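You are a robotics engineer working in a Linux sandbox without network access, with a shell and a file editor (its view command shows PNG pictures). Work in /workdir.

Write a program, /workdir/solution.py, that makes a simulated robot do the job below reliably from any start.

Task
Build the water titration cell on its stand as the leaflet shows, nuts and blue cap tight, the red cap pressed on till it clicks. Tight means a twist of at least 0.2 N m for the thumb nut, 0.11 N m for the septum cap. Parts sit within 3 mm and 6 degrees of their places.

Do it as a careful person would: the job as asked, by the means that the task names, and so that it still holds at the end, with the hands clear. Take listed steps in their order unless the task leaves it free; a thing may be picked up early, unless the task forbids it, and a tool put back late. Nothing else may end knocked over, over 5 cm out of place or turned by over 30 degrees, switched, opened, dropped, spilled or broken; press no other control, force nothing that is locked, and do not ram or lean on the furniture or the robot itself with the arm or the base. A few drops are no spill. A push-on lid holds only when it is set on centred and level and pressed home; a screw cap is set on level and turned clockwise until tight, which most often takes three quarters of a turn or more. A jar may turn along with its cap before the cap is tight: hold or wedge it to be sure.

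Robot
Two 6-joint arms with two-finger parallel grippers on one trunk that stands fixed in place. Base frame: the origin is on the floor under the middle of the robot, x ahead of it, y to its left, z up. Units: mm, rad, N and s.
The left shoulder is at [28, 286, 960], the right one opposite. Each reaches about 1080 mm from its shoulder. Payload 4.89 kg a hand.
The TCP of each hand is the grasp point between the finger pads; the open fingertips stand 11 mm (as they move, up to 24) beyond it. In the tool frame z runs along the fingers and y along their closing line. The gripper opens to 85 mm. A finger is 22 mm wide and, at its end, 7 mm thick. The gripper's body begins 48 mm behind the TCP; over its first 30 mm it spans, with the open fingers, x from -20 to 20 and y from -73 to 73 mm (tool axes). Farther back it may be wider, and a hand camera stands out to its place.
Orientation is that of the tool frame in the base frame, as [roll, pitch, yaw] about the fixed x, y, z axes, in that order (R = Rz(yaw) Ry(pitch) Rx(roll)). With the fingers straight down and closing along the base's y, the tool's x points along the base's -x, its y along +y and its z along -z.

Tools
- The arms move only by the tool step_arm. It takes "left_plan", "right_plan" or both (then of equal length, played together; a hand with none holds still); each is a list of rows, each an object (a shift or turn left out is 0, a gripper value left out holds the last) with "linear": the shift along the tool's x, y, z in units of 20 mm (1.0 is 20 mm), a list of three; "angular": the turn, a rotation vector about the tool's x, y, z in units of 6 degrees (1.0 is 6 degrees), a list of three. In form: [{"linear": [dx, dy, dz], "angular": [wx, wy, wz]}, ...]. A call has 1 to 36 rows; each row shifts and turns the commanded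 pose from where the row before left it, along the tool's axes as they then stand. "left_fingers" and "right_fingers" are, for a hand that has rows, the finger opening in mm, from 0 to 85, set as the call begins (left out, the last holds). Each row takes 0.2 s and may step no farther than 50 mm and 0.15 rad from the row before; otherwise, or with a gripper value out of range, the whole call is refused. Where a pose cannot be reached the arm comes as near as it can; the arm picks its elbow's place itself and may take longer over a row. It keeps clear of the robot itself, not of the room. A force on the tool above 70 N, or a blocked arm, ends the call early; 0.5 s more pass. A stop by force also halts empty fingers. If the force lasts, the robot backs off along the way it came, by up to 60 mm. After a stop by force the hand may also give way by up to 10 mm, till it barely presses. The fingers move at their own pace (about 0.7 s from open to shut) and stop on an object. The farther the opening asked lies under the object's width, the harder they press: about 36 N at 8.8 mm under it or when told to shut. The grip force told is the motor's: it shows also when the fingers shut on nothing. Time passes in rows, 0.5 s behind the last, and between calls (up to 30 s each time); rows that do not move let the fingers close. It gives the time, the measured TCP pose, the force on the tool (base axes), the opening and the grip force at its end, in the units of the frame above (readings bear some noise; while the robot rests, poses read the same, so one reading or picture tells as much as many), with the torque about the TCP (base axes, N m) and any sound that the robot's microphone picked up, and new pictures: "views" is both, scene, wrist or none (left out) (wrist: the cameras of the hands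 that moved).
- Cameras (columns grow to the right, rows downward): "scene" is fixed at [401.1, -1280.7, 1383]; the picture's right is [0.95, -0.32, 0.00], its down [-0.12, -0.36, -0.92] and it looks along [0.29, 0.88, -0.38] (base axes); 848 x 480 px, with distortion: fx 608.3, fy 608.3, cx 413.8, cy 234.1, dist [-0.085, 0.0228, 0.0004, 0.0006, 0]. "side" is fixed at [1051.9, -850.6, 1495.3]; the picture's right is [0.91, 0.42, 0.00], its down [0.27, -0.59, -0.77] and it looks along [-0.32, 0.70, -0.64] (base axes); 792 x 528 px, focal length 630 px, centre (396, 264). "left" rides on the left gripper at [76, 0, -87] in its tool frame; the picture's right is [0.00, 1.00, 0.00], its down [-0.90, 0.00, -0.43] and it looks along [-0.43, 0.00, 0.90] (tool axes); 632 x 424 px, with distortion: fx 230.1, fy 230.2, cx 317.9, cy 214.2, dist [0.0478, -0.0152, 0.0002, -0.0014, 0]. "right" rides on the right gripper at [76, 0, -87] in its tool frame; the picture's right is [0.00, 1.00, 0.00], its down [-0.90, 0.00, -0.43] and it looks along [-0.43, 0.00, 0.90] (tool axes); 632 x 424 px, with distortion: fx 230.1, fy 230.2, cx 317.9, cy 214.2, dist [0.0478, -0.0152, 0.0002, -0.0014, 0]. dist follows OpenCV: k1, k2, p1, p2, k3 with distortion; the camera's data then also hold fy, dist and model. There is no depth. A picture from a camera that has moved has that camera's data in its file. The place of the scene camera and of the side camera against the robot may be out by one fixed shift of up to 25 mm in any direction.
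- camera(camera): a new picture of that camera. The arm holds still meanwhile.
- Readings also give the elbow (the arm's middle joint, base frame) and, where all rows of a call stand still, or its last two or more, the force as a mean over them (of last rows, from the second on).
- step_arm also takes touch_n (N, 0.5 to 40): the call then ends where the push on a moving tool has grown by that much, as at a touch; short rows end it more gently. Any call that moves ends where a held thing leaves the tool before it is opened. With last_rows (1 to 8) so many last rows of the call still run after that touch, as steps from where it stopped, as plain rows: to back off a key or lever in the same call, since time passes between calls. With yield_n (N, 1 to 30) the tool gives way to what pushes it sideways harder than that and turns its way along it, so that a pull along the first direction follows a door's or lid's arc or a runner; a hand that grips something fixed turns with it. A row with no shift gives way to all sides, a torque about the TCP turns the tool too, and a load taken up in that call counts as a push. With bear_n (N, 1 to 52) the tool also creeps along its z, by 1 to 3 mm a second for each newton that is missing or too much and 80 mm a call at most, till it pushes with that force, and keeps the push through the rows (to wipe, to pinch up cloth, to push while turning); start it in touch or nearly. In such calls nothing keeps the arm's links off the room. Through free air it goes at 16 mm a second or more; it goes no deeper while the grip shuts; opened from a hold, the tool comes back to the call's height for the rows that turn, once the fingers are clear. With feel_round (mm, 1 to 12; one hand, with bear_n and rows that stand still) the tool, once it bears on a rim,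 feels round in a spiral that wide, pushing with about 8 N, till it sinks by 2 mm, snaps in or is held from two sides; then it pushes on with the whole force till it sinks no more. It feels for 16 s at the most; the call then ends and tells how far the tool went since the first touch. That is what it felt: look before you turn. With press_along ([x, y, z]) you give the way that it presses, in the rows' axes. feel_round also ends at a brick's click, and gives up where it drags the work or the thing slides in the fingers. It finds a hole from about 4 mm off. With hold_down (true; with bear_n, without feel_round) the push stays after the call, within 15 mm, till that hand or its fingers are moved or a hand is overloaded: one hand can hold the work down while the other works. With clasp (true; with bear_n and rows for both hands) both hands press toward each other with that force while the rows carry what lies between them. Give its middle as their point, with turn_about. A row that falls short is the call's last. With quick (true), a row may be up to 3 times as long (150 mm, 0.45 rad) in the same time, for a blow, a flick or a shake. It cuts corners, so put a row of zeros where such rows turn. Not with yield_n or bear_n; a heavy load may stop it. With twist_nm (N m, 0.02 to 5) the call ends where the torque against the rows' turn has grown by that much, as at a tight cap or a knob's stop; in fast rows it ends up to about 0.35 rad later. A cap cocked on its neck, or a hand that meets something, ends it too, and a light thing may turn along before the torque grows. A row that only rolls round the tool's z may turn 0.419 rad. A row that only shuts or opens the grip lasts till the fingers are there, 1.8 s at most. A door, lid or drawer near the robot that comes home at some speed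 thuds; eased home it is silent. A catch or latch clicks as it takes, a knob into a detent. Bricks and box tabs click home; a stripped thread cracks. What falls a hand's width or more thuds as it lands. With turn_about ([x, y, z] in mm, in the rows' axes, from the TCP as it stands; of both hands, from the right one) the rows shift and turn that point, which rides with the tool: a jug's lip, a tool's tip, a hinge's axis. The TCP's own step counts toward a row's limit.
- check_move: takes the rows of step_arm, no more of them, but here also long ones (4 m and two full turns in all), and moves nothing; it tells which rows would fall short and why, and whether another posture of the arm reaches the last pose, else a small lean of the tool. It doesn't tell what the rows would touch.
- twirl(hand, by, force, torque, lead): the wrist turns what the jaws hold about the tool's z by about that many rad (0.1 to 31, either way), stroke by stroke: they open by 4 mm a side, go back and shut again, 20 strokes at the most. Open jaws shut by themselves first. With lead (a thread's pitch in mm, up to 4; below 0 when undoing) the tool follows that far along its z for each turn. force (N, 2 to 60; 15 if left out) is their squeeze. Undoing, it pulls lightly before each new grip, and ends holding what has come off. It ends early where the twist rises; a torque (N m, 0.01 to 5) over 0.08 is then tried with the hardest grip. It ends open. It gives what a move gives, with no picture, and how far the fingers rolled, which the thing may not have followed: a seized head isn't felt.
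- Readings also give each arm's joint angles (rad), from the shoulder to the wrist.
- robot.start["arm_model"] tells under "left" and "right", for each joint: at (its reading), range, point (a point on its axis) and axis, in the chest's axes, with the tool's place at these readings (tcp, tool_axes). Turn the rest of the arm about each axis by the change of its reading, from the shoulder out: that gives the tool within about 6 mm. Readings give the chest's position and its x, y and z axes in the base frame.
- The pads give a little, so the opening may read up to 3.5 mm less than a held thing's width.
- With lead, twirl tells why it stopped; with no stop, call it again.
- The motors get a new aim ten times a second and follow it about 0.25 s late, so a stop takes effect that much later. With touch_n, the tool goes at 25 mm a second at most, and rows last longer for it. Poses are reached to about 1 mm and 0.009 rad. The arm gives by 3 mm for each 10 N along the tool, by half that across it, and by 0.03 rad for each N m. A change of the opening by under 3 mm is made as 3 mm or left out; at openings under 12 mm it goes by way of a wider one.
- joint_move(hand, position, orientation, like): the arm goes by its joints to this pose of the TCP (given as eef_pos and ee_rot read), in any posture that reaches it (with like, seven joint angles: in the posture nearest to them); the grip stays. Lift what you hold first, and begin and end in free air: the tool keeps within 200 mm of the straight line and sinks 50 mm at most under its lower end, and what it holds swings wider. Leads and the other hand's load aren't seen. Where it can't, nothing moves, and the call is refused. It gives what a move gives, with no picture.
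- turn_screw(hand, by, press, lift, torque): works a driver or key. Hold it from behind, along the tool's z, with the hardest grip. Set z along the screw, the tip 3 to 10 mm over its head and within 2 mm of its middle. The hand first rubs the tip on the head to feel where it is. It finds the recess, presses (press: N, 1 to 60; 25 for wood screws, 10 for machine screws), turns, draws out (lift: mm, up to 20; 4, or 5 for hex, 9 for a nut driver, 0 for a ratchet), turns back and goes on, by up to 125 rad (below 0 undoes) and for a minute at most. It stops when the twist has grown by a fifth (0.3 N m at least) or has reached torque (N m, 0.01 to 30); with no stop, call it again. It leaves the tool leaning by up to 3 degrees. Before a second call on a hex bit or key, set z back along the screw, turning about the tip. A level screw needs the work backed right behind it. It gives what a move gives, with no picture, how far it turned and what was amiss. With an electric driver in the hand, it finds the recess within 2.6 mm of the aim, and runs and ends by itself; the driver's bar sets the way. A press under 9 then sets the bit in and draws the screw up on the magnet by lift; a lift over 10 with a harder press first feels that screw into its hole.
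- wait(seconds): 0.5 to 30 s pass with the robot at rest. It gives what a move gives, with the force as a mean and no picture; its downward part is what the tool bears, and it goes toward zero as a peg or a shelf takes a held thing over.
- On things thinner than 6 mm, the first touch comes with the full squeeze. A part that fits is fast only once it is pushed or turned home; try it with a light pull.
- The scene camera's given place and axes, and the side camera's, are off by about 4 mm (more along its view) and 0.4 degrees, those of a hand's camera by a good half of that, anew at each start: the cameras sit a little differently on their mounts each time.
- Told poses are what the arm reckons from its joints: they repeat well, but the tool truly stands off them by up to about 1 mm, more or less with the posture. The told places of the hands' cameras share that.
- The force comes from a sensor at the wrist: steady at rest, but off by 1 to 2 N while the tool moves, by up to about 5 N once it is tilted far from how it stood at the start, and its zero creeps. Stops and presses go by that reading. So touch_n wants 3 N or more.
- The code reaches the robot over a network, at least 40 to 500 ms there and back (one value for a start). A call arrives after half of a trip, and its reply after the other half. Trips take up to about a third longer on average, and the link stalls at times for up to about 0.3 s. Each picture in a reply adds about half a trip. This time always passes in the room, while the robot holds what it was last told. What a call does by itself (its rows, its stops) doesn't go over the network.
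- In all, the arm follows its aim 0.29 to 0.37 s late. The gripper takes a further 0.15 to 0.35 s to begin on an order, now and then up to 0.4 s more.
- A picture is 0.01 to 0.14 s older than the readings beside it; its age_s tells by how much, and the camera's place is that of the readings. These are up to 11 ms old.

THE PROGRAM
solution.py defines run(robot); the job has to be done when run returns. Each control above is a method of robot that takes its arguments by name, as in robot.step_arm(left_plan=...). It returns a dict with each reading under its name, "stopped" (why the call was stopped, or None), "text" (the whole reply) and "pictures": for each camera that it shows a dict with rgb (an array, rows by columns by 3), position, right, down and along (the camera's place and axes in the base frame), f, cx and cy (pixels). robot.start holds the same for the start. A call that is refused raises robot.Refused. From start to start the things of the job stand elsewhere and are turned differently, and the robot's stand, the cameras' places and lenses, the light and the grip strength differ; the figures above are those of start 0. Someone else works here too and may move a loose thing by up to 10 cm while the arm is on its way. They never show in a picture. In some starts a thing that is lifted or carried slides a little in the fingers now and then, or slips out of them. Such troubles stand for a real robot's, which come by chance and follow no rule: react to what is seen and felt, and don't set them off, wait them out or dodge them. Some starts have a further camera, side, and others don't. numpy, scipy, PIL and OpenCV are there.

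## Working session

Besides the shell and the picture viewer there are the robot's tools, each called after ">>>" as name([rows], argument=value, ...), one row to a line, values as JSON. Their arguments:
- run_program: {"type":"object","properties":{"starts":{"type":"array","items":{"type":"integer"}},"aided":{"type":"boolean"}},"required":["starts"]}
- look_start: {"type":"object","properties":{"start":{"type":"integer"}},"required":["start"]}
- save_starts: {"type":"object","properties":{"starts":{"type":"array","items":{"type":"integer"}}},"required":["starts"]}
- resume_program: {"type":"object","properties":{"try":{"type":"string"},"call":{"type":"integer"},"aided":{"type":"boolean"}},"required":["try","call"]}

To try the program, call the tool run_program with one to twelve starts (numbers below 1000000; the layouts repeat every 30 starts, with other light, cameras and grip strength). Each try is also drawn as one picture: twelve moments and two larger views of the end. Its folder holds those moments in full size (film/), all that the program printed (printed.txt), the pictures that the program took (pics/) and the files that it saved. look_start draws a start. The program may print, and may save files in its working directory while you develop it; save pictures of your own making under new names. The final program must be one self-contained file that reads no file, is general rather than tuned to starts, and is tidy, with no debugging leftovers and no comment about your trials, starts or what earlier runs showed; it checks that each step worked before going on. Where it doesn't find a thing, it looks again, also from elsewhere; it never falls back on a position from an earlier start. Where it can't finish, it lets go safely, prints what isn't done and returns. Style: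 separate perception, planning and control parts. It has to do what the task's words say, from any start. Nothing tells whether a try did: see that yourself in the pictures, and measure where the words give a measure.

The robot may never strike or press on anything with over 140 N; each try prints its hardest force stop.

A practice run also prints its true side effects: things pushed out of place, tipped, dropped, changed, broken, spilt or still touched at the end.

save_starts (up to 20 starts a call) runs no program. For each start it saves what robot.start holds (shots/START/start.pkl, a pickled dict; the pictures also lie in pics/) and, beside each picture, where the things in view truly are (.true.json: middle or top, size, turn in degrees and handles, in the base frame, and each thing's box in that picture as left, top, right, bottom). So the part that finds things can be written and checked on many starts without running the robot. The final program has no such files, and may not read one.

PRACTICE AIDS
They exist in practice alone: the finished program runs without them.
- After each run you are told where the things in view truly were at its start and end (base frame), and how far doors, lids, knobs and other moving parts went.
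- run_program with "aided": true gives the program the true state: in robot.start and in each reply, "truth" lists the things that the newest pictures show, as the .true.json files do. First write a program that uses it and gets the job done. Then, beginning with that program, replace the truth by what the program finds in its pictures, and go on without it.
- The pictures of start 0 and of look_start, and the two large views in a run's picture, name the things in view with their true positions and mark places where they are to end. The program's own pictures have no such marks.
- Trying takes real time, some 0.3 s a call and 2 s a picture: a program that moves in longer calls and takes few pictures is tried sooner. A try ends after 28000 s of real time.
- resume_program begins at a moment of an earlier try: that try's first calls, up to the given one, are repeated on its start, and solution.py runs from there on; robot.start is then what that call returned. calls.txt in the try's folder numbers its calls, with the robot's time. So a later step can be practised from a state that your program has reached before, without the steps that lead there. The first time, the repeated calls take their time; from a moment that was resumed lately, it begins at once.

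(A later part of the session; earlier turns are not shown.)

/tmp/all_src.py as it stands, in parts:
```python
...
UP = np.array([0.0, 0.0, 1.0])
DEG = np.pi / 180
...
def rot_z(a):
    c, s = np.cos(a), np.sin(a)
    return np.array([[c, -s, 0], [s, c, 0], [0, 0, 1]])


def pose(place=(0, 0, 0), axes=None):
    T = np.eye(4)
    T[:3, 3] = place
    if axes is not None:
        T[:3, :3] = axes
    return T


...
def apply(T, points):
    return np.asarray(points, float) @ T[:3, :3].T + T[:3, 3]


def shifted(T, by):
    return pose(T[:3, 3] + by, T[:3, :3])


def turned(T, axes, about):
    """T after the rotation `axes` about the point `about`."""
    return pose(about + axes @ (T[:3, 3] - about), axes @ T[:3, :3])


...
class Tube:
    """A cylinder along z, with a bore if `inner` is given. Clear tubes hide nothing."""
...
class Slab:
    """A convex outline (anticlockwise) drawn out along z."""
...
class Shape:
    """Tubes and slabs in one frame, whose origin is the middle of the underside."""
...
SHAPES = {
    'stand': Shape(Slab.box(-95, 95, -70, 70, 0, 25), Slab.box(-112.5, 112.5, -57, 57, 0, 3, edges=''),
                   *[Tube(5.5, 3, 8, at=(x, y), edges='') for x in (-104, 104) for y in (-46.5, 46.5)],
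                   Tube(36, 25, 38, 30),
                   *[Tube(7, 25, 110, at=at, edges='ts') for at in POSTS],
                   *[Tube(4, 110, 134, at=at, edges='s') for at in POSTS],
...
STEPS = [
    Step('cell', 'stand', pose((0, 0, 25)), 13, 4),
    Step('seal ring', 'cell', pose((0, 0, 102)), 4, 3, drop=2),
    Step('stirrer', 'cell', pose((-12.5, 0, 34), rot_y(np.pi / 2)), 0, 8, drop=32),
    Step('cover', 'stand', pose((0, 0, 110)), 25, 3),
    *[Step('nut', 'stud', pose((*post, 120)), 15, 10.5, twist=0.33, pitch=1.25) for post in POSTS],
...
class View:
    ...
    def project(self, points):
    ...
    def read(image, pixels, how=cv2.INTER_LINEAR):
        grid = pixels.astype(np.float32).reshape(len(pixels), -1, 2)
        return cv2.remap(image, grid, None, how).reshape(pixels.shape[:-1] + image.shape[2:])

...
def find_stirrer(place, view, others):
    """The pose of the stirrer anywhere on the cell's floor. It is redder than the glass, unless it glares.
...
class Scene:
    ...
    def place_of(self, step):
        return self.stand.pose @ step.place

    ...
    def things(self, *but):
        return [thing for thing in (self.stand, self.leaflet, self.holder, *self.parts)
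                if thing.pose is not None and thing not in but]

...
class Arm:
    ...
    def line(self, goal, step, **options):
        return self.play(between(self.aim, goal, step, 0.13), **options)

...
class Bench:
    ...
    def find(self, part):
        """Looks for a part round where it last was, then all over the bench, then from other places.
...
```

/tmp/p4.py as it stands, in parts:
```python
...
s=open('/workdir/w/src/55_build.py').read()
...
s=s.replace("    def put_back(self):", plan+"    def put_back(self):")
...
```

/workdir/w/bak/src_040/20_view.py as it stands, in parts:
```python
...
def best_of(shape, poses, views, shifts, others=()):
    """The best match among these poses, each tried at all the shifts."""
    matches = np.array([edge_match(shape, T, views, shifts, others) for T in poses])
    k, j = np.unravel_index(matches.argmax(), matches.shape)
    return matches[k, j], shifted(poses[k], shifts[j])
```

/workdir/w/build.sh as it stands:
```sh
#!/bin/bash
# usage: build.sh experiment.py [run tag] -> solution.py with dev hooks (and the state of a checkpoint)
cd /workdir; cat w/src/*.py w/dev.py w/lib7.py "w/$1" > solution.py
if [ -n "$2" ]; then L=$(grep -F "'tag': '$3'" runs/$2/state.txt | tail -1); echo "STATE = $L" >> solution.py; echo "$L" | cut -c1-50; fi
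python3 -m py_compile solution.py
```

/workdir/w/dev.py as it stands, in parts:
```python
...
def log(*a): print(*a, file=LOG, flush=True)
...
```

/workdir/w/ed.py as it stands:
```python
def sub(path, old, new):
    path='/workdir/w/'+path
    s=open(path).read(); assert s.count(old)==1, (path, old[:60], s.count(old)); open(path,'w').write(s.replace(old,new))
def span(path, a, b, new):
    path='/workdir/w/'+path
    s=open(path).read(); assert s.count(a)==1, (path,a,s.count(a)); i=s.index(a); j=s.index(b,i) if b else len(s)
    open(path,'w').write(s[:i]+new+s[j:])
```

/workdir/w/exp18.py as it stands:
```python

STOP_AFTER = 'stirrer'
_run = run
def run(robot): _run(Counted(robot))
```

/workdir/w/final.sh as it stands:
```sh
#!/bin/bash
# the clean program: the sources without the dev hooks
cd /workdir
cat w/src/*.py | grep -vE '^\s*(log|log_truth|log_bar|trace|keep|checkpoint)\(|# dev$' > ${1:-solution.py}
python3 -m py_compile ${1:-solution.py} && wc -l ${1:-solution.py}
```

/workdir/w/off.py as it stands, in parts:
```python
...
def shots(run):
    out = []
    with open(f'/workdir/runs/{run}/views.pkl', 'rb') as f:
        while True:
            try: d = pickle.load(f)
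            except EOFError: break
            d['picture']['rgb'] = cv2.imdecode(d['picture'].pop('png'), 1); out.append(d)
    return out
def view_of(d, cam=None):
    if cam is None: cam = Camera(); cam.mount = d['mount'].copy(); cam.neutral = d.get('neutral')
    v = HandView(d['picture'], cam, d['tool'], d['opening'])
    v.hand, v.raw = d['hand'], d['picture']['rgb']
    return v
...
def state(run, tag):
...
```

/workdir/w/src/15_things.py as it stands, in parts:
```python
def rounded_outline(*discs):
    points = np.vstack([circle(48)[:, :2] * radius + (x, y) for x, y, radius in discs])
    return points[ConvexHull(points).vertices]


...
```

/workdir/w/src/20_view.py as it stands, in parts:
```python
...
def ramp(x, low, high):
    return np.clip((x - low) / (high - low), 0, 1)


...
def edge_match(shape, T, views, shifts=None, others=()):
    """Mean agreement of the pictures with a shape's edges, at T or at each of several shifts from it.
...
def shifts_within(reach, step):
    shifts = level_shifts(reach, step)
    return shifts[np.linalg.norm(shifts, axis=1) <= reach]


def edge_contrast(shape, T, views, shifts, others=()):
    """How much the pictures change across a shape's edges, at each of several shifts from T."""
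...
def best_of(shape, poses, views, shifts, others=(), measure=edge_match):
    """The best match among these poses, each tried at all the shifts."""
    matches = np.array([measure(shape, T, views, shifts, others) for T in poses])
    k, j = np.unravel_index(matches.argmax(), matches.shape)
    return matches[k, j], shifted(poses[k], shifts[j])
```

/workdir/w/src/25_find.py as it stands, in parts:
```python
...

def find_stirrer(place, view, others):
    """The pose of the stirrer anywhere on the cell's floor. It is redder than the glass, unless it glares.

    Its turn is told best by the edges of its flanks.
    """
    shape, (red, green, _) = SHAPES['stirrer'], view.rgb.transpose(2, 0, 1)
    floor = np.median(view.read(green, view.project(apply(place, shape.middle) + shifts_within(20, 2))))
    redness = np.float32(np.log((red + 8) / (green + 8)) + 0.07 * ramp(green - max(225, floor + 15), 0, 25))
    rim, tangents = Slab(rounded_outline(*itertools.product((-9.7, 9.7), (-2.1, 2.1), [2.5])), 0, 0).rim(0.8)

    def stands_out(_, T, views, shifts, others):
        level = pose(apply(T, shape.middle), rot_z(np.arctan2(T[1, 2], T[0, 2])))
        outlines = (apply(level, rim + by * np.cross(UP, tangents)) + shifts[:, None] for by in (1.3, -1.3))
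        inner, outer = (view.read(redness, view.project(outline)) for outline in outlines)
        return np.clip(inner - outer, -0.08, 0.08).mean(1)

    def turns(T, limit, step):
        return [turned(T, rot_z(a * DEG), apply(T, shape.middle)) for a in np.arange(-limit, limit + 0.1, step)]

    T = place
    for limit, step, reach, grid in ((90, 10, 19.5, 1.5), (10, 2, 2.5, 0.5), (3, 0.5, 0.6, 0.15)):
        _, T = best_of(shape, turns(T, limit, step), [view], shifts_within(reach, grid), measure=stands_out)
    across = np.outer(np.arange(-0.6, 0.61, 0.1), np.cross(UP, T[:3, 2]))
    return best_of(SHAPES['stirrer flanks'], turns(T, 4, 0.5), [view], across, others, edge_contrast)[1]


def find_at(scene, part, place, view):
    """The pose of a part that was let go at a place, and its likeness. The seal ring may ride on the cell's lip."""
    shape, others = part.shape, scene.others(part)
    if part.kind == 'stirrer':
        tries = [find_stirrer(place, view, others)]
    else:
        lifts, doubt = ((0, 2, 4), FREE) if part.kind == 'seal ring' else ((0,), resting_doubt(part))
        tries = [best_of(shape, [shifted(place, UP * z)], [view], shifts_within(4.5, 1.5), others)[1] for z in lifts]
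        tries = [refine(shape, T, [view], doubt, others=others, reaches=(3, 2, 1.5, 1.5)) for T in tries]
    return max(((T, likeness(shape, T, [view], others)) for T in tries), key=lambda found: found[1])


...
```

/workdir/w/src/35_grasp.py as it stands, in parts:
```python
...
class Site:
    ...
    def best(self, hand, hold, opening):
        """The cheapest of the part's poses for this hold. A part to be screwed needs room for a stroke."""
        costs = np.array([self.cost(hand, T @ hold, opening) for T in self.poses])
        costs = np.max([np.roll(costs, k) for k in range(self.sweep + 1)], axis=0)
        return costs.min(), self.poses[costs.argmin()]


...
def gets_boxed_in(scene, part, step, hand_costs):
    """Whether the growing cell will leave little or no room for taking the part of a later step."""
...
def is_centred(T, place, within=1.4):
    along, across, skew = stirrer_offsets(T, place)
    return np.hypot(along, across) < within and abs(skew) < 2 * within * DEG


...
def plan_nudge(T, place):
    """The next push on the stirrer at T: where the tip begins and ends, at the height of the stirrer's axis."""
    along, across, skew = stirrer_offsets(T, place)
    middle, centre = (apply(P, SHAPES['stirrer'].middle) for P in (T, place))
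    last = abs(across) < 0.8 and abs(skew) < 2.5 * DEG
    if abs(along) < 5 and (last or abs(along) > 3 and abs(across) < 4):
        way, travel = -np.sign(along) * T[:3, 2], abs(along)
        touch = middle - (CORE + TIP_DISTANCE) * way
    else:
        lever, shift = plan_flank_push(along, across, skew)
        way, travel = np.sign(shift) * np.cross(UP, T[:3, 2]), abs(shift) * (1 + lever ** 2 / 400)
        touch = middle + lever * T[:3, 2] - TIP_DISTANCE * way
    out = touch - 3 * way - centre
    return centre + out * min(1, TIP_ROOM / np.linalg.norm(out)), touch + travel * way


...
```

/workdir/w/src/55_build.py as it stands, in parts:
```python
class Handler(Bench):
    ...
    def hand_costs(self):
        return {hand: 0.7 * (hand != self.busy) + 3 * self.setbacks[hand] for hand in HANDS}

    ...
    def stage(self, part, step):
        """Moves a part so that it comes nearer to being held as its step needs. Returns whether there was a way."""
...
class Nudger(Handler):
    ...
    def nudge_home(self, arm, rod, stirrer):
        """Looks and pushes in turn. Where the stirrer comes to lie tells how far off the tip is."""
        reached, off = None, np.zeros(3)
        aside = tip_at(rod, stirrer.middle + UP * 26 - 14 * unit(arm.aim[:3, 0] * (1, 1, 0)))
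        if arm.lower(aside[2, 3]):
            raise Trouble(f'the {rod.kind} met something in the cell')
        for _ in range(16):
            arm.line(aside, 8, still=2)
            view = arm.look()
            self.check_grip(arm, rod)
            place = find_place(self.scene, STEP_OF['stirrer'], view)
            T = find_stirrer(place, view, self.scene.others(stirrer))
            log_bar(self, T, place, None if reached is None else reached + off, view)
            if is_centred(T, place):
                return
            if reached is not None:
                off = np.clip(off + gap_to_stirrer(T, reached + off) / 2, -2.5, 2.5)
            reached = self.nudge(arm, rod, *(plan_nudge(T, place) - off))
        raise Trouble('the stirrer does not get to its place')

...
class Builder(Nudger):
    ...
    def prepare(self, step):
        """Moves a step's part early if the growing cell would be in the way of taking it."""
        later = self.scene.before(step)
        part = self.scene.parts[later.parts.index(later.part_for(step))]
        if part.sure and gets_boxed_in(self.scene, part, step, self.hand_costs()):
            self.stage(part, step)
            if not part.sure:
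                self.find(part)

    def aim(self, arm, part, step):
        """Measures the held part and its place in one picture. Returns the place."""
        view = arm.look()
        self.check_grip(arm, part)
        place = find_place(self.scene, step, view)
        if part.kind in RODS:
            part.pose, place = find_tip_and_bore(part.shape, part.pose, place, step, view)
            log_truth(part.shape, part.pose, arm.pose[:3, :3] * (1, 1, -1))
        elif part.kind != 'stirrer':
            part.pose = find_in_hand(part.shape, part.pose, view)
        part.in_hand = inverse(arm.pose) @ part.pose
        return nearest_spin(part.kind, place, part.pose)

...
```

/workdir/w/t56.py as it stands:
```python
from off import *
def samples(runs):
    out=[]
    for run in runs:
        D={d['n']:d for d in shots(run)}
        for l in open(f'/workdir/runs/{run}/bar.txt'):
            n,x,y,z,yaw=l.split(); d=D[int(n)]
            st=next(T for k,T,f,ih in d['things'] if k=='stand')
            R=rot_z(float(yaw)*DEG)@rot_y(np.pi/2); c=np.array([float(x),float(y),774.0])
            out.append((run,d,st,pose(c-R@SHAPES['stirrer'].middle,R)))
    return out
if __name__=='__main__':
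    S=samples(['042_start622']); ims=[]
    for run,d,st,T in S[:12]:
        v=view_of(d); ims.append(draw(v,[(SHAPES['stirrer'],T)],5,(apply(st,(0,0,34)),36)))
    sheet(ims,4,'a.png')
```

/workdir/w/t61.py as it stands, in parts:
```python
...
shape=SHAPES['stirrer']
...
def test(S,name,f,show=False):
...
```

View /workdir/w/a.png

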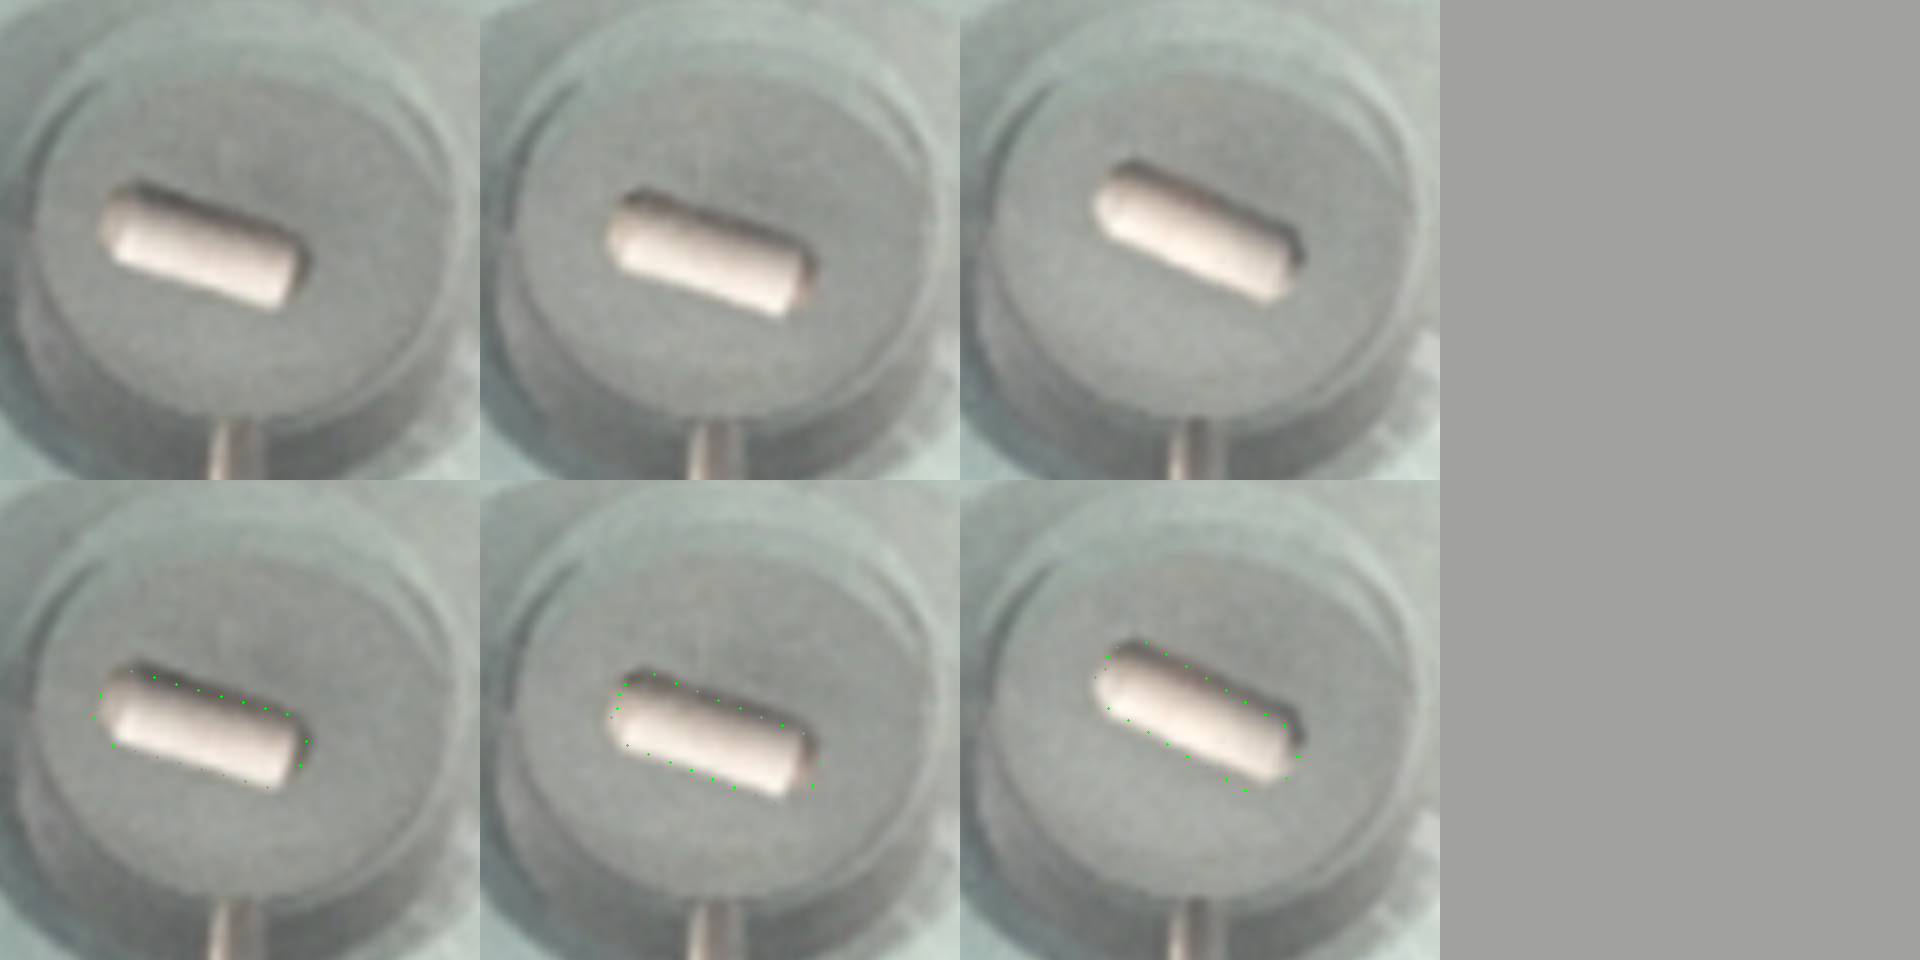

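```bash
cd /workdir/w; cat t61.py | head -50; ls ../runs/*/bar.txt | sed 's|../runs/||; s|/bar.txt||' | tr '\n' ' '; grep -n "edge_contrast" -A14 src/20_view.py | head -50; grep -n "def read" -A8 src/20_view.py; grep -n "edge_contrast\|stirrer flanks" src/*.py
```

```text
from t56 import *
shape=SHAPES['stirrer']
def outline(L,W,c):
    rim,tan=Slab(rounded_outline(*[(sx*(L-c),sy*(W-c),c) for sx in (1,-1) for sy in (1,-1)]),0,0).rim(0.8)
    return rim,np.cross(tan,UP)
def finder(L=11.5,W=4.6,c=1.5,gap=0.9,power=0.5,fine=0.5,L2=None):
    def f(place,v,others):
        light=v.rgb.mean(2); mid=apply(place,shape.middle); yaw=np.arctan2(place[1,2],place[0,2])
        for k,(turns,shifts,pw) in enumerate(((np.arange(-90,90,10),shifts_within(19.5,1.2),power),(np.arange(-12,12.1,2),level_shifts(2,0.4),power),(np.arange(-3,3.1,0.5),level_shifts(0.6,0.15),fine))):
            rim,out=outline(L2 if k==2 and L2 else L,W,c); sc=[]
            for a in turns:
                R=rot_z(yaw+a*DEG)
                i,o=(v.read(light,v.project(mid+shifts[:,None]+(rim+g*out)@R.T)) for g in (-gap,gap))
                d=i-o; sc.append((np.sign(d)*np.abs(d)**pw).mean(1))
            sc=np.array(sc); a,j=np.unravel_index(sc.argmax(),sc.shape); yaw+=turns[a]*DEG; mid=mid+shifts[j]
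        R=rot_z(yaw)@rot_y(np.pi/2)
        return pose(mid-R@shape.middle,R)
    return f
def test(S,name,f,show=False):
    errs=[]; t=time.time()
    for run,d,st,T in S:
        v=d.setdefault('v',None) or view_of(d); d['v']=v
        others=[(SHAPES[k],d['tool']@ih if ih is not None and not fi else P) for k,P,fi,ih in d['things'] if k!='stirrer']
        P=f(st@STEPS[2].place,v,others)
        e=(apply(P,shape.middle)-apply(T,shape.middle))*(1,1,0)@d['tool'][:3,:3]
        a=(np.arctan2(P[1,2],P[0,2])-np.arctan2(T[1,2],T[0,2])+np.pi/2)%np.pi-np.pi/2
        errs.append([e[0],e[1],a/DEG])
    errs=np.array(errs); runs=np.array([s[0] for s in S]); res=errs.copy()
    for r in set(runs): res[runs==r,:2]-=np.median(errs[runs==r,:2],0)
    print(name,'mean',errs.mean(0),'sd',res.std(0),'max',np.abs(res).max(0),round((time.time()-t)/len(S),2))
    if show:
        for r in sorted(set(runs)): print('  ',r,(runs==r).sum(),errs[runs==r].mean(0),errs[runs==r].std(0),np.abs(res[runs==r]).max(0))
    return errs
if __name__=='__main__':
    S=samples(sys.argv[1:])
    test(S,'old',find_stirrer,True)
    test(S,'base',finder(),True)
    for kw in [dict(L=11),dict(L=12),dict(L=12.5,c=3),dict(W=4.3),dict(W=4.9),dict(gap=0.6),dict(gap=1.3),dict(fine=1),dict(power=1,fine=1),dict(L=11,c=0.5)]:
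        test(S,str(kw),finder(**kw))
042_start622 043_start625 044_start625 045_start644 045_start645 045_start646 045_start647 045_start648 045_start649 045_start650 045_start651 045_start652 045_start653 045_start654 045_start655 049_start646 050_start650 399:def edge_contrast(shape, T, views, shifts, others=()):
400-    """How much the pictures change across a shape's edges, at each of several shifts from T."""
401-    total = np.zeros(len(shifts))
402-    for view in views:
403-        points, normals = view.edges(shape, T, others, 1.0)
404-        if len(points):
405-            pixels = view.project(points + shifts[:, None])
406-            ahead, behind = (view.read(view.rgb, pixels + by * normals) for by in (1.2, -1.2))
407-            total += np.sqrt(np.linalg.norm(ahead - behind, axis=2)).mean(1)
408-    return total
409-
410-
411-def best_of(shape, poses, views, shifts, others=(), measure=edge_match):
412-    """The best match among these poses, each tried at all the shifts."""
413-    matches = np.array([measure(shape, T, views, shifts, others) for T in poses])
102:    def read(image, pixels, how=cv2.INTER_LINEAR):
103-        grid = pixels.astype(np.float32).reshape(len(pixels), -1, 2)
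104-        return cv2.remap(image, grid, None, how).reshape(pixels.shape[:-1] + image.shape[2:])
105-
106-    def shows(self, pixels):
107-        return self.read(self.free, pixels, cv2.INTER_NEAREST) > 0
108-
109-    def edges(self, shape, T, others=(), spacing=3.0):
110-        """The edges of a shape at T that face this camera: their points and their normals in the picture."""
src/15_things.py:31:    'stirrer flanks': Shape(Tube(4.3, 3, 22, edges='s')),
src/20_view.py:399:def edge_contrast(shape, T, views, shifts, others=()):
src/25_find.py:316:    return best_of(SHAPES['stirrer flanks'], turns(T, 4, 0.5), [view], across, others, edge_contrast)[1]
```

```bash
cd /workdir/w; cat > t69.py <<'E'
from t61 import *
runs = [p.split('/')[-2] for p in sorted(glob.glob('/workdir/runs/*/bar.txt'))]
S = samples(runs)
def yaw_of(T): return np.arctan2(T[1, 2], T[0, 2])
def wrap(a): return (a + np.pi / 2) % np.pi - np.pi / 2
rows = []
for run, d, st, T in S:
    v = view_of(d); place = st @ STEPS[2].place
    if np.linalg.norm((apply(T, shape.middle) - apply(place, shape.middle))[:2]) > 9: continue
    others = [(SHAPES[k], d['tool'] @ ih if ih is not None and not fi else P) for k, P, fi, ih in d['things'] if k != 'stirrer']
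    rows.append((run, v, T, find_stirrer(place, v, others)))
S2 = {d['n']: d for d in shots('051_start664')}; sc = state('051_start664', 'done2'); v = view_of(S2[34])
for t, (k, P, f, ih) in zip(sc.things(), S2[34]['things']): t.pose = P
place = sc.place_of(STEPS[2]); P = find_stirrer(place, v, sc.others(sc['stirrer']))
rows.append(('664', v, turned(P, rot_z(wrap(-83 * DEG - yaw_of(P))), apply(P, shape.middle)), P))
def report(name, f):
    e = np.array([wrap(f(v, P) - yaw_of(T)) / DEG for _, v, T, P in rows])
    print(f'{name:40s} n {len(e)} mean {e.mean():.2f} sd {e.std():.2f} p90 {np.percentile(abs(e), 90):.1f} max {abs(e).max():.1f} last {e[-1]:.1f}', flush=True); return e
report('now', lambda v, P: yaw_of(P))
def radon(L=7, W=6.5, gap=2, power=2, log_=False):
    def f(v, P):
        along, across = np.meshgrid(np.arange(-L, L + 0.1, 0.5), np.arange(-W, W + 0.1, 0.25))
        patch = np.stack([along, across, 0 * along], 2); mid = apply(P, shape.middle)
        img = np.log(v.rgb + 8).astype(np.float32) if log_ else v.rgb
        yaws = yaw_of(P) + np.arange(-14, 14.1, 0.25) * DEG
        prof = np.array([v.read(img, v.project(mid + patch @ rot_z(a).T)).mean(1) for a in yaws])
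        return yaws[(np.linalg.norm(prof[:, gap:] - prof[:, :-gap], axis=2) ** power).sum(1).argmax()]
    return f
def least_variance(L=7, W=6.5, power=1):
    def f(v, P):
        along, across = np.meshgrid(np.arange(-L, L + 0.1, 0.5), np.arange(-W, W + 0.1, 0.25))
        patch = np.stack([along, across, 0 * along], 2); mid = apply(P, shape.middle)
        yaws = yaw_of(P) + np.arange(-14, 14.1, 0.25) * DEG
        ims = np.array([v.read(v.rgb, v.project(mid + patch @ rot_z(a).T)) for a in yaws])
        return yaws[(np.abs(ims - ims.mean(2, keepdims=True)) ** power).sum((1, 2, 3)).argmin()]
    return f
for kw in [{}, dict(L=6), dict(L=8), dict(L=9), dict(gap=4), dict(gap=4, L=8), dict(gap=8), dict(power=4), dict(power=3, L=8), dict(log_=True), dict(W=8)]: report('radon ' + str(kw), radon(**kw))
for kw in [{}, dict(power=2), dict(L=8), dict(L=6), dict(W=5.5)]: report('var ' + str(kw), least_variance(**kw))
E
timeout 500 python3 t69.py 2>&1 | grep -v mark
```

```text
now                                      n 101 mean -0.12 sd 1.65 p90 2.4 max 8.5 last -8.5
radon {}                                 n 101 mean -0.10 sd 1.00 p90 1.4 max 5.0 last -1.0
radon {'L': 6}                           n 101 mean -0.13 sd 1.15 p90 1.6 max 6.3 last -1.0
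radon {'L': 8}                           n 101 mean -0.08 sd 0.92 p90 1.3 max 4.3 last -1.0
radon {'L': 9}                           n 101 mean -0.07 sd 0.89 p90 1.3 max 4.0 last -1.0
radon {'gap': 4}                         n 101 mean -0.08 sd 1.00 p90 1.4 max 5.0 last -1.0
radon {'gap': 4, 'L': 8}                 n 101 mean -0.07 sd 0.90 p90 1.3 max 4.0 last -1.0
radon {'gap': 8}                         n 101 mean -0.09 sd 1.05 p90 1.6 max 5.0 last -1.0
radon {'power': 4}                       n 101 mean -0.12 sd 0.95 p90 1.4 max 4.3 last -1.0
radon {'power': 3, 'L': 8}               n 101 mean -0.13 sd 0.93 p90 1.3 max 4.3 last -1.0
radon {'log_': True}                     n 101 mean -0.06 sd 1.01 p90 1.4 max 5.0 last -1.0
radon {'W': 8}                           n 101 mean -0.07 sd 1.00 p90 1.4 max 5.0 last -1.0
var {}                                   n 101 mean -0.02 sd 1.37 p90 2.1 max 6.0 last -1.3
var {'power': 2}                         n 101 mean -0.08 sd 1.34 p90 2.0 max 6.3 last -1.3
var {'L': 8}                             n 101 mean -0.01 sd 1.24 p90 2.0 max 5.5 last -1.0
var {'L': 6}                             n 101 mean -0.09 sd 1.60 p90 2.4 max 6.8 last -1.3
var {'W': 5.5}                           n 101 mean -0.06 sd 1.43 p90 2.1 max 6.0 last -1.3
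```

```bash
cd /workdir/w; cat > t70.py <<'E'
from t61 import *
runs = [p.split('/')[-2] for p in sorted(glob.glob('/workdir/runs/*/bar.txt'))]
S = [s for s in samples(runs)]
near = [s for s in S if np.linalg.norm((apply(s[3], shape.middle) - apply(s[2] @ STEPS[2].place, shape.middle))[:2]) < 9]
far = [s for s in S if not any(s is t for t in near)]
for name, X in (('near', near), ('far', far)):
    e = test(X, name, find_stirrer); k = np.abs(e[:, 2]).argsort()[-3:]
    print('   worst', [(X[i][0], X[i][1]['n'], round(e[i, 2], 1)) for i in k])
E
echo before; timeout 250 python3 t70.py | grep -v mark
python3 - <<'E'
from ed import *
span('src/25_find.py', '''def find_stirrer(''', '''def find_at(''', '''def find_stirrer(place, view):
    """The pose of the stirrer anywhere on the cell's floor. It is redder than the glass, unless it glares.

    Its turn is told best by its edges and its shading, which all run along it in any light.
    """
    shape, (red, green, _) = SHAPES['stirrer'], view.rgb.transpose(2, 0, 1)
    floor = np.median(view.read(green, view.project(apply(place, shape.middle) + shifts_within(20, 2))))
    redness = np.float32(np.log((red + 8) / (green + 8)) + 0.07 * ramp(green - max(225, floor + 15), 0, 25))
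    rim, tangents = Slab(rounded_outline(*itertools.product((-9.7, 9.7), (-2.1, 2.1), [2.5])), 0, 0).rim(0.8)
    patch = np.stack(np.meshgrid(np.arange(-9, 9.1, 0.5), np.arange(-6.5, 6.6, 0.25), 0), -1)[:, :, 0]

    def level(T):
        return pose(apply(T, shape.middle), rot_z(np.arctan2(T[1, 2], T[0, 2])))

    def standing_out(T, shifts):
        outlines = (apply(level(T), rim + by * np.cross(UP, tangents)) + shifts[:, None] for by in (1.3, -1.3))
        inner, outer = (view.read(redness, view.project(outline)) for outline in outlines)
        return np.clip(inner - outer, -0.08, 0.08).mean(1)

    def streakiness(T):
        profile = view.read(view.rgb, view.project(apply(level(T), patch))).mean(1)
        return ((profile[3:] - profile[:-3]) ** 2).sum()

    def turns(T, limit, step):
        return [turned(T, rot_z(a * DEG), apply(T, shape.middle)) for a in np.arange(-limit, limit + 0.1, step)]

    T = place
    for limit, step, reach, grid in ((90, 10, 19.5, 1.5), (10, 2, 2.5, 0.5), (0, 1, 1, 0.15)):
        poses, shifts = turns(T, limit, step), shifts_within(reach, grid)
        k, j = np.divmod(np.argmax([standing_out(P, shifts) for P in poses]), len(shifts))
        T = max(turns(shifted(poses[k], shifts[j]), 10 * (grid < 1), 0.25), key=streakiness)
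    return T


''')
sub('src/25_find.py', 'find_stirrer(place, view, others)]', 'find_stirrer(place, view)]')
sub('src/55_build.py', 'find_stirrer(place, view, self.scene.others(stirrer))', 'find_stirrer(place, view)')
span('src/20_view.py', 'def edge_contrast(', 'def best_of(', '')
sub('src/20_view.py', 'others=(), measure=edge_match):', 'others=()):')
sub('src/20_view.py', 'measure(shape, T, views, shifts, others)', 'edge_match(shape, T, views, shifts, others)')
sub('src/15_things.py', "    'stirrer flanks': Shape(Tube(4.3, 3, 22, edges='s')),\n", '')
E
sed -i 's/test(X, name, find_stirrer)/test(X, name, lambda p, v, o: find_stirrer(p, v))/' t70.py; echo after; timeout 250 python3 t70.py | grep -v mark; grep -n "measure=" src/*.py
```

```text
before
near mean [-0.7  -0.01 -0.04] sd [0.48 0.3  1.43] max [1.47 0.99 4.43] 0.14
   worst [('045_start645', 23, np.float64(4.0)), ('045_start650', 29, np.float64(4.1)), ('042_start622', 23, np.float64(-4.4))]
far mean [-0.56 -0.12  0.25] sd [0.26 0.37 1.52] max [0.79 1.12 3.46] 0.15
   worst [('044_start625', 18, np.float64(3.2)), ('044_start625', 20, np.float64(-3.3)), ('045_start645', 24, np.float64(-3.5))]
after
near mean [-0.55  0.08 -0.03] sd [0.45 0.32 0.88] max [1.42 1.04 3.79] 0.14
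   worst [('050_start650', 26, np.float64(2.4)), ('045_start655', 23, np.float64(2.5)), ('045_start645', 23, np.float64(3.8))]
far mean [-0.84 -0.2   0.29] sd [0.28 0.37 1.2 ] max [0.73 1.09 2.96] 0.15
   worst [('043_start625', 21, np.float64(2.5)), ('043_start625', 19, np.float64(2.7)), ('044_start625', 18, np.float64(3.0))]
```

```bash
cd /workdir/w; python3 - <<'E'
from ed import *
span('src/25_find.py', '''    T = place
    for limit, step, reach, grid in''', '''def find_at(''', '''    def best(poses, shifts):
        k, j = np.divmod(np.argmax([standing_out(T, shifts) for T in poses]), len(shifts))
        return shifted(poses[k], shifts[j])

    T = best(turns(place, 90, 10), shifts_within(19.5, 1.5))
    T = best(turns(T, 10, 2), shifts_within(2.5, 0.5))
    for _ in range(2):
        T = best([max(turns(T, 10, 0.25), key=streakiness)], shifts_within(1, 0.15))
    return T


''')
sub('src/35_grasp.py', 'abs(skew) < 2 * within * DEG', 'abs(skew) < 1.6 * within * DEG')
sub('src/35_grasp.py', 'abs(across) < 0.8 and abs(skew) < 2.5 * DEG', 'abs(across) < 0.8 and abs(skew) < 2.2 * DEG')
sub('src/55_build.py', '        for _ in range(16):\n            arm.line(aside', '        for _ in range(24):\n            arm.line(aside')
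span('src/55_build.py', '''        if part.sure and gets_boxed_in(''', '''    def aim(self''', '''        for moves_left in (3, 2, 1, 0):
            if part.pose is not None and not part.sure:
                self.find(part)
            needed = moves_left and part.sure and gets_boxed_in(self.scene, part, step, self.hand_costs())
            if not needed or not self.stage(part, step):
                return

''')
E
timeout 250 python3 t70.py | grep -v mark; sed "s/STOP_AFTER = 'stirrer'/STOP_AFTER = 'cell'/" exp18.py > exp22.py; cat exp22.py; ./build.sh exp22.py 051_start660 survey; sed -n 41,56p ../runs/051_start660/log.txt | cut -c1-160
```

```text
near mean [-0.54  0.09 -0.03] sd [0.44 0.3  0.88] max [1.44 1.04 3.79] 0.15
   worst [('050_start650', 26, np.float64(2.4)), ('045_start655', 23, np.float64(2.5)), ('045_start645', 23, np.float64(3.8))]
far mean [-0.85 -0.19  0.29] sd [0.28 0.35 1.2 ] max [0.83 0.96 2.96] 0.15
   worst [('043_start625', 21, np.float64(2.5)), ('043_start625', 19, np.float64(2.7)), ('044_start625', 18, np.float64(3.0))]

STOP_AFTER = 'cell'
_run = run
def run(robot): _run(Counted(robot))
{'tag': 'survey', 'call': 21, 'things': [{'kind': 
STAGE drying tube right 5.5 [751.07 400.25 740.  ] 1.0 1.0 [52, 52] 22
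   #22 87s r [996.2 -91.5 862.7] off [ 1.2 -0.1  1.3] F [-0.8 -0.9  0.2] T [ 0.08 -0.12 -0.09] w 32.4 0.0 {'fingers': 32.0}  
   shot 10
   rival -0.22 [1.1 2.8]
   seen drying tube [ 0.39  0.93 -0.49] 0.53
   #24 89s r [994.  -90.9 863.2] off [-0.4  0.4  0.5] F [-0.6 -1.   0.4] T [ 0.06 -0.09 -0.06] w 32.4 0.0 {'touch_n': 6}  
   #25 91s r [994.  -92.2 861.8] off [-0.3 -0.  -0.2] F [-0.6 -1.1  0.2] T [ 0.07 -0.1  -0.07] w 32.4 0.2 {'touch_n': 6}  
   #26 94s r [993.8 -91.8 803.3] off [-0.5  0.4  0.2] F [-1.  -1.   0.3] T [ 0.07 -0.13 -0.09] w 32.4 0.1 {'touch_n': 4}  
   #27 96s r [993.3 -93.  798.4] off [-1.  -0.8 -0.2] F [-0.7 -0.9  0.1] T [ 0.09 -0.11 -0.06] w 32.4 0.1 {'touch_n': 3}  
   #28 98s r [993.3 -92.7 798.7] off [-1.  -0.5  0.1] F [-0.9 -1.   0.1] T [ 0.12 -0.1  -0.04] w 22.1 31.2 {'fingers': 0.0}  
   #29 100s r [993.5 -92.5 813.8] off [-0.8 -0.3  0.2] F [-0.6 -1.1 -0.6] T [ 0.11 -0.13 -0.09] w 22.1 31.0   
   #30 103s r [978.6 -28.2 911.7] off [ 235.9 -419.8   73. ] F [-0.2 -1.   0.2] T [ 0.1  -0.07 -0.03] w 0.0 22.7  stopped in row 9 (right hand): the held thing 
TROUBLE the right arm did not get through: stopped in row 9 (right hand): the held thing left the tool; the commanded pose is now the measured one
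   #31 105s r [978.6 -28.1 911.7] off [0.  0.1 0. ] F [-0.2 -1.1  0.1] T [ 0.13 -0.07 -0.01] w 0.0 22.5   
   #32 107s r [978.6 -28.1 911.7] off [0.  0.1 0. ] F [-0.2 -1.1  0.1] T [ 0.09 -0.09 -0.05] w 4.1 0.0 {'fingers': 4.0}  
   #33 109s r [978.4 -28.  956.5] off [-0.2  0.2 -0.2] F [-0.4 -1.1  0. ] T [ 0.08 -0.11 -0.08] w 4.1 0.0   
```

>>> resume_program(try="051_start660", call=21)

```text
start 660: the program ran to its end; ended at 555 s after 194 calls; force stops 0; side effects: none; picture: runs/052_start660/film.png
truly, at the start (base frame, mm): titration cell middle [769.0, 54.0, 780.0], turned 117.0 degrees; cell stirrer middle [814.0, -247.0, 745.0], turned -116.0 degrees; seal ring middle [1048.0, 291.0, 744.0], turned 91.0 degrees; cell cover middle [736.0, 237.0, 752.0], turned 3.0 degrees; septum middle [865.0, -424.0, 771.0], turned -105.0 degrees; electrode bush middle [687.0, -181.0, 752.0], turned -177.0 degrees; bored stopper middle [793.0, -457.0, 751.0], turned 2.0 degrees; indicator electrode middle [917.0, -414.0, 794.0], turned -105.0 degrees; drain tube middle [904.0, -459.0, 788.0], turned -105.0 degrees; generator electrode middle [702.0, -257.0, 783.0], turned 89.0 degrees; drying tube middle [997.0, -81.0, 775.0], turned -42.0 degrees; thumb nut middle [876.0, -236.0, 747.0], turned 155.0 degrees; thumb nut middle [773.0, -177.0, 747.0], turned 141.0 degrees; septum cap middle [989.0, -218.0, 750.0], turned -38.0 degrees; drying tube cap middle [712.0, -110.0, 746.0], turned 175.0 degrees; electrode holder middle [899.0, -386.0, 755.0], turned -105.0 degrees
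truly, at the end (base frame, mm): titration cell middle [870.0, -80.0, 806.0], turned 103.0 degrees; cell stirrer middle [814.0, -247.0, 745.0], turned -116.0 degrees; seal ring middle [1048.0, 291.0, 744.0], turned 91.0 degrees; cell cover middle [736.0, 237.0, 752.0], turned 3.0 degrees; septum middle [865.0, -424.0, 771.0], turned -105.0 degrees; electrode bush middle [687.0, -181.0, 752.0], turned -177.0 degrees; bored stopper middle [793.0, -457.0, 751.0], turned 2.0 degrees; indicator electrode middle [917.0, -414.0, 794.0], turned -105.0 degrees; drain tube middle [904.0, -459.0, 788.0], turned -105.0 degrees; generator electrode middle [702.0, -257.0, 783.0], turned 89.0 degrees; drying tube middle [782.0, 402.0, 775.0], turned 101.0 degrees; thumb nut middle [876.0, -236.0, 747.0], turned 155.0 degrees; thumb nut middle [773.0, -177.0, 747.0], turned 141.0 degrees; septum cap middle [989.0, -218.0, 750.0], turned -38.0 degrees; drying tube cap middle [712.0, -110.0, 746.0], turned 175.0 degrees
Trying again, as the right arm did not get through: stopped in row 8 (right hand): the held thing left the tool; the commanded pose is now the measured one.
Not done: centring the stirrer, seal ring, stirrer, cover, nut, nut, septum, blue cap, stopper, bush, drain, indicator, generator, drying tube, red cap.
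```

```bash
cd /workdir && grep -E "PLAN|STAGE|TROUBLE|locate|seen|checkpoint" runs/052_start660/log.txt | cut -c1-150
```

```text
STAGE drying tube right 5.5 [751.07 400.25 740.  ] 1.0 1.0 [52, 52] 22
   seen drying tube [ 0.56  0.66 -0.72] 0.5
TROUBLE the right arm did not get through: stopped in row 8 (right hand): the held thing left the tool; the commanded pose is now the measured one
   locate drying tube [(0.44, array([949.,  36., 751.]), -0.0), (0.0, array([946.,  42., 775.]), -1.0)]
   locate drying tube [(0.39, array([950.,  37., 751.]), 0.0), (0.04, array([946.,  48., 775.]), -1.0)]
   locate drying tube [(0.39, array([950.,  37., 751.]), -0.0), (0.08, array([1002.,  275.,  751.]), 0.0)]
   locate drying tube [(0.39, array([950.,  37., 751.]), -0.0), (0.07, array([990., 301., 751.]), -0.0)]
STAGE drag drying tube left [26.52 22.84  0.  ]
   seen drying tube [ 0.31 -0.02 -0.29] 0.35
   locate drying tube [(0.37, array([961.,  60., 751.]), 0.0), (-0.05, array([952.,  61., 775.]), 1.0)]
   locate drying tube [(0.41, array([961.,  61., 751.]), 0.0), (0.02, array([955.,  71., 775.]), -1.0)]
   locate drying tube [(0.41, array([961.,  61., 751.]), 0.0), (0.1, array([985., 283., 751.]), -0.0)]
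   locate drying tube [(0.41, array([961.,  61., 751.]), 0.0), (0.05, array([987., 291., 775.]), 1.0)]
STAGE drying tube left 6.9 [815.62 405.74 756.7 ] 0.0 0.0 [15, 15] 70.27637459981419
   seen drying tube [-0.09  0.56 -0.42] 0.43
   locate drying tube [(0.41, array([781., 402., 751.]), -0.0), (0.19, array([773., 398., 775.]), -1.0)]
   locate drying tube [(0.49, array([778., 401., 751.]), 0.0), (0.19, array([780., 401., 775.]), -1.0)]
STAGE drying tube left 4.8 [781.07 400.18 740.  ] 0.0 1.0 [44, 45] 22
   seen drying tube [ 2.03 -0.41 -0.52] 0.57
PLAN cell right 2.4 tilt [0, 0] hold [ 0.   48.3  86.58] 21.5
   seen cell [-0.35 -0.4  -0.  ] 0.73
== checkpoint done0 call 212 cpu 58
```

```bash
cd /workdir/w && ./final.sh /tmp/clean.py && python3 unused.py; awk 'length>120 {print FNR": "$0}' /tmp/clean.py; ./final.sh; cp ../solution.py clean_053.py; mkdir -p bak/src_053 && cp src/* bak/src_053/; grep -nE "log|dev|STATE|truth" ../solution.py | head
cat > judge.py <<'E'
"""usage: paste the 'truly, at the end' lines -> offsets of each part from its place"""
import re, sys, numpy as np
Z = {'titration cell': 806, 'seal ring': 846, 'cell stirrer': 775, 'cell cover': 862, 'thumb nut': 868, 'septum': 875, 'septum cap': 876, 'bored stopper': 873, 'electrode bush': 872, 'drain tube': 858, 'indicator electrode': 867, 'generator electrode': 857, 'drying tube': 917, 'drying tube cap': 951}
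E
ls ../runs/051_start656
```

```text
2490 /tmp/clean.py
local guesses_in_holder {'views', 'area'}
local guesses_in_cell {'views', 'area'}
def run
local edges {'eye'}
undefined set()
2490 solution.py
425:            r, g, b = np.log((self.rgb + 8) / (self.camera.neutral + 8)).transpose(2, 0, 1)
435:                contrast = np.log((light + 8) / (8.0 + (np.minimum(wide, close) if colour == 'white' else wide)))
707:        self.points[..., 2] = cv2.morphologyEx(tops, cv2.MORPH_CLOSE, np.ones((3, 3)))
838:    possible = chart.vacant(itertools.compress(others, np.logical_not(wide)))
1057:    redness = np.float32(np.log((red + 8) / (green + 8)) + 0.07 * ramp(green - max(225, floor + 15), 0, 25))
calls.txt
film
film.png
log.txt
pics
printed.txt
solution.py
state.txt
views.pkl
```

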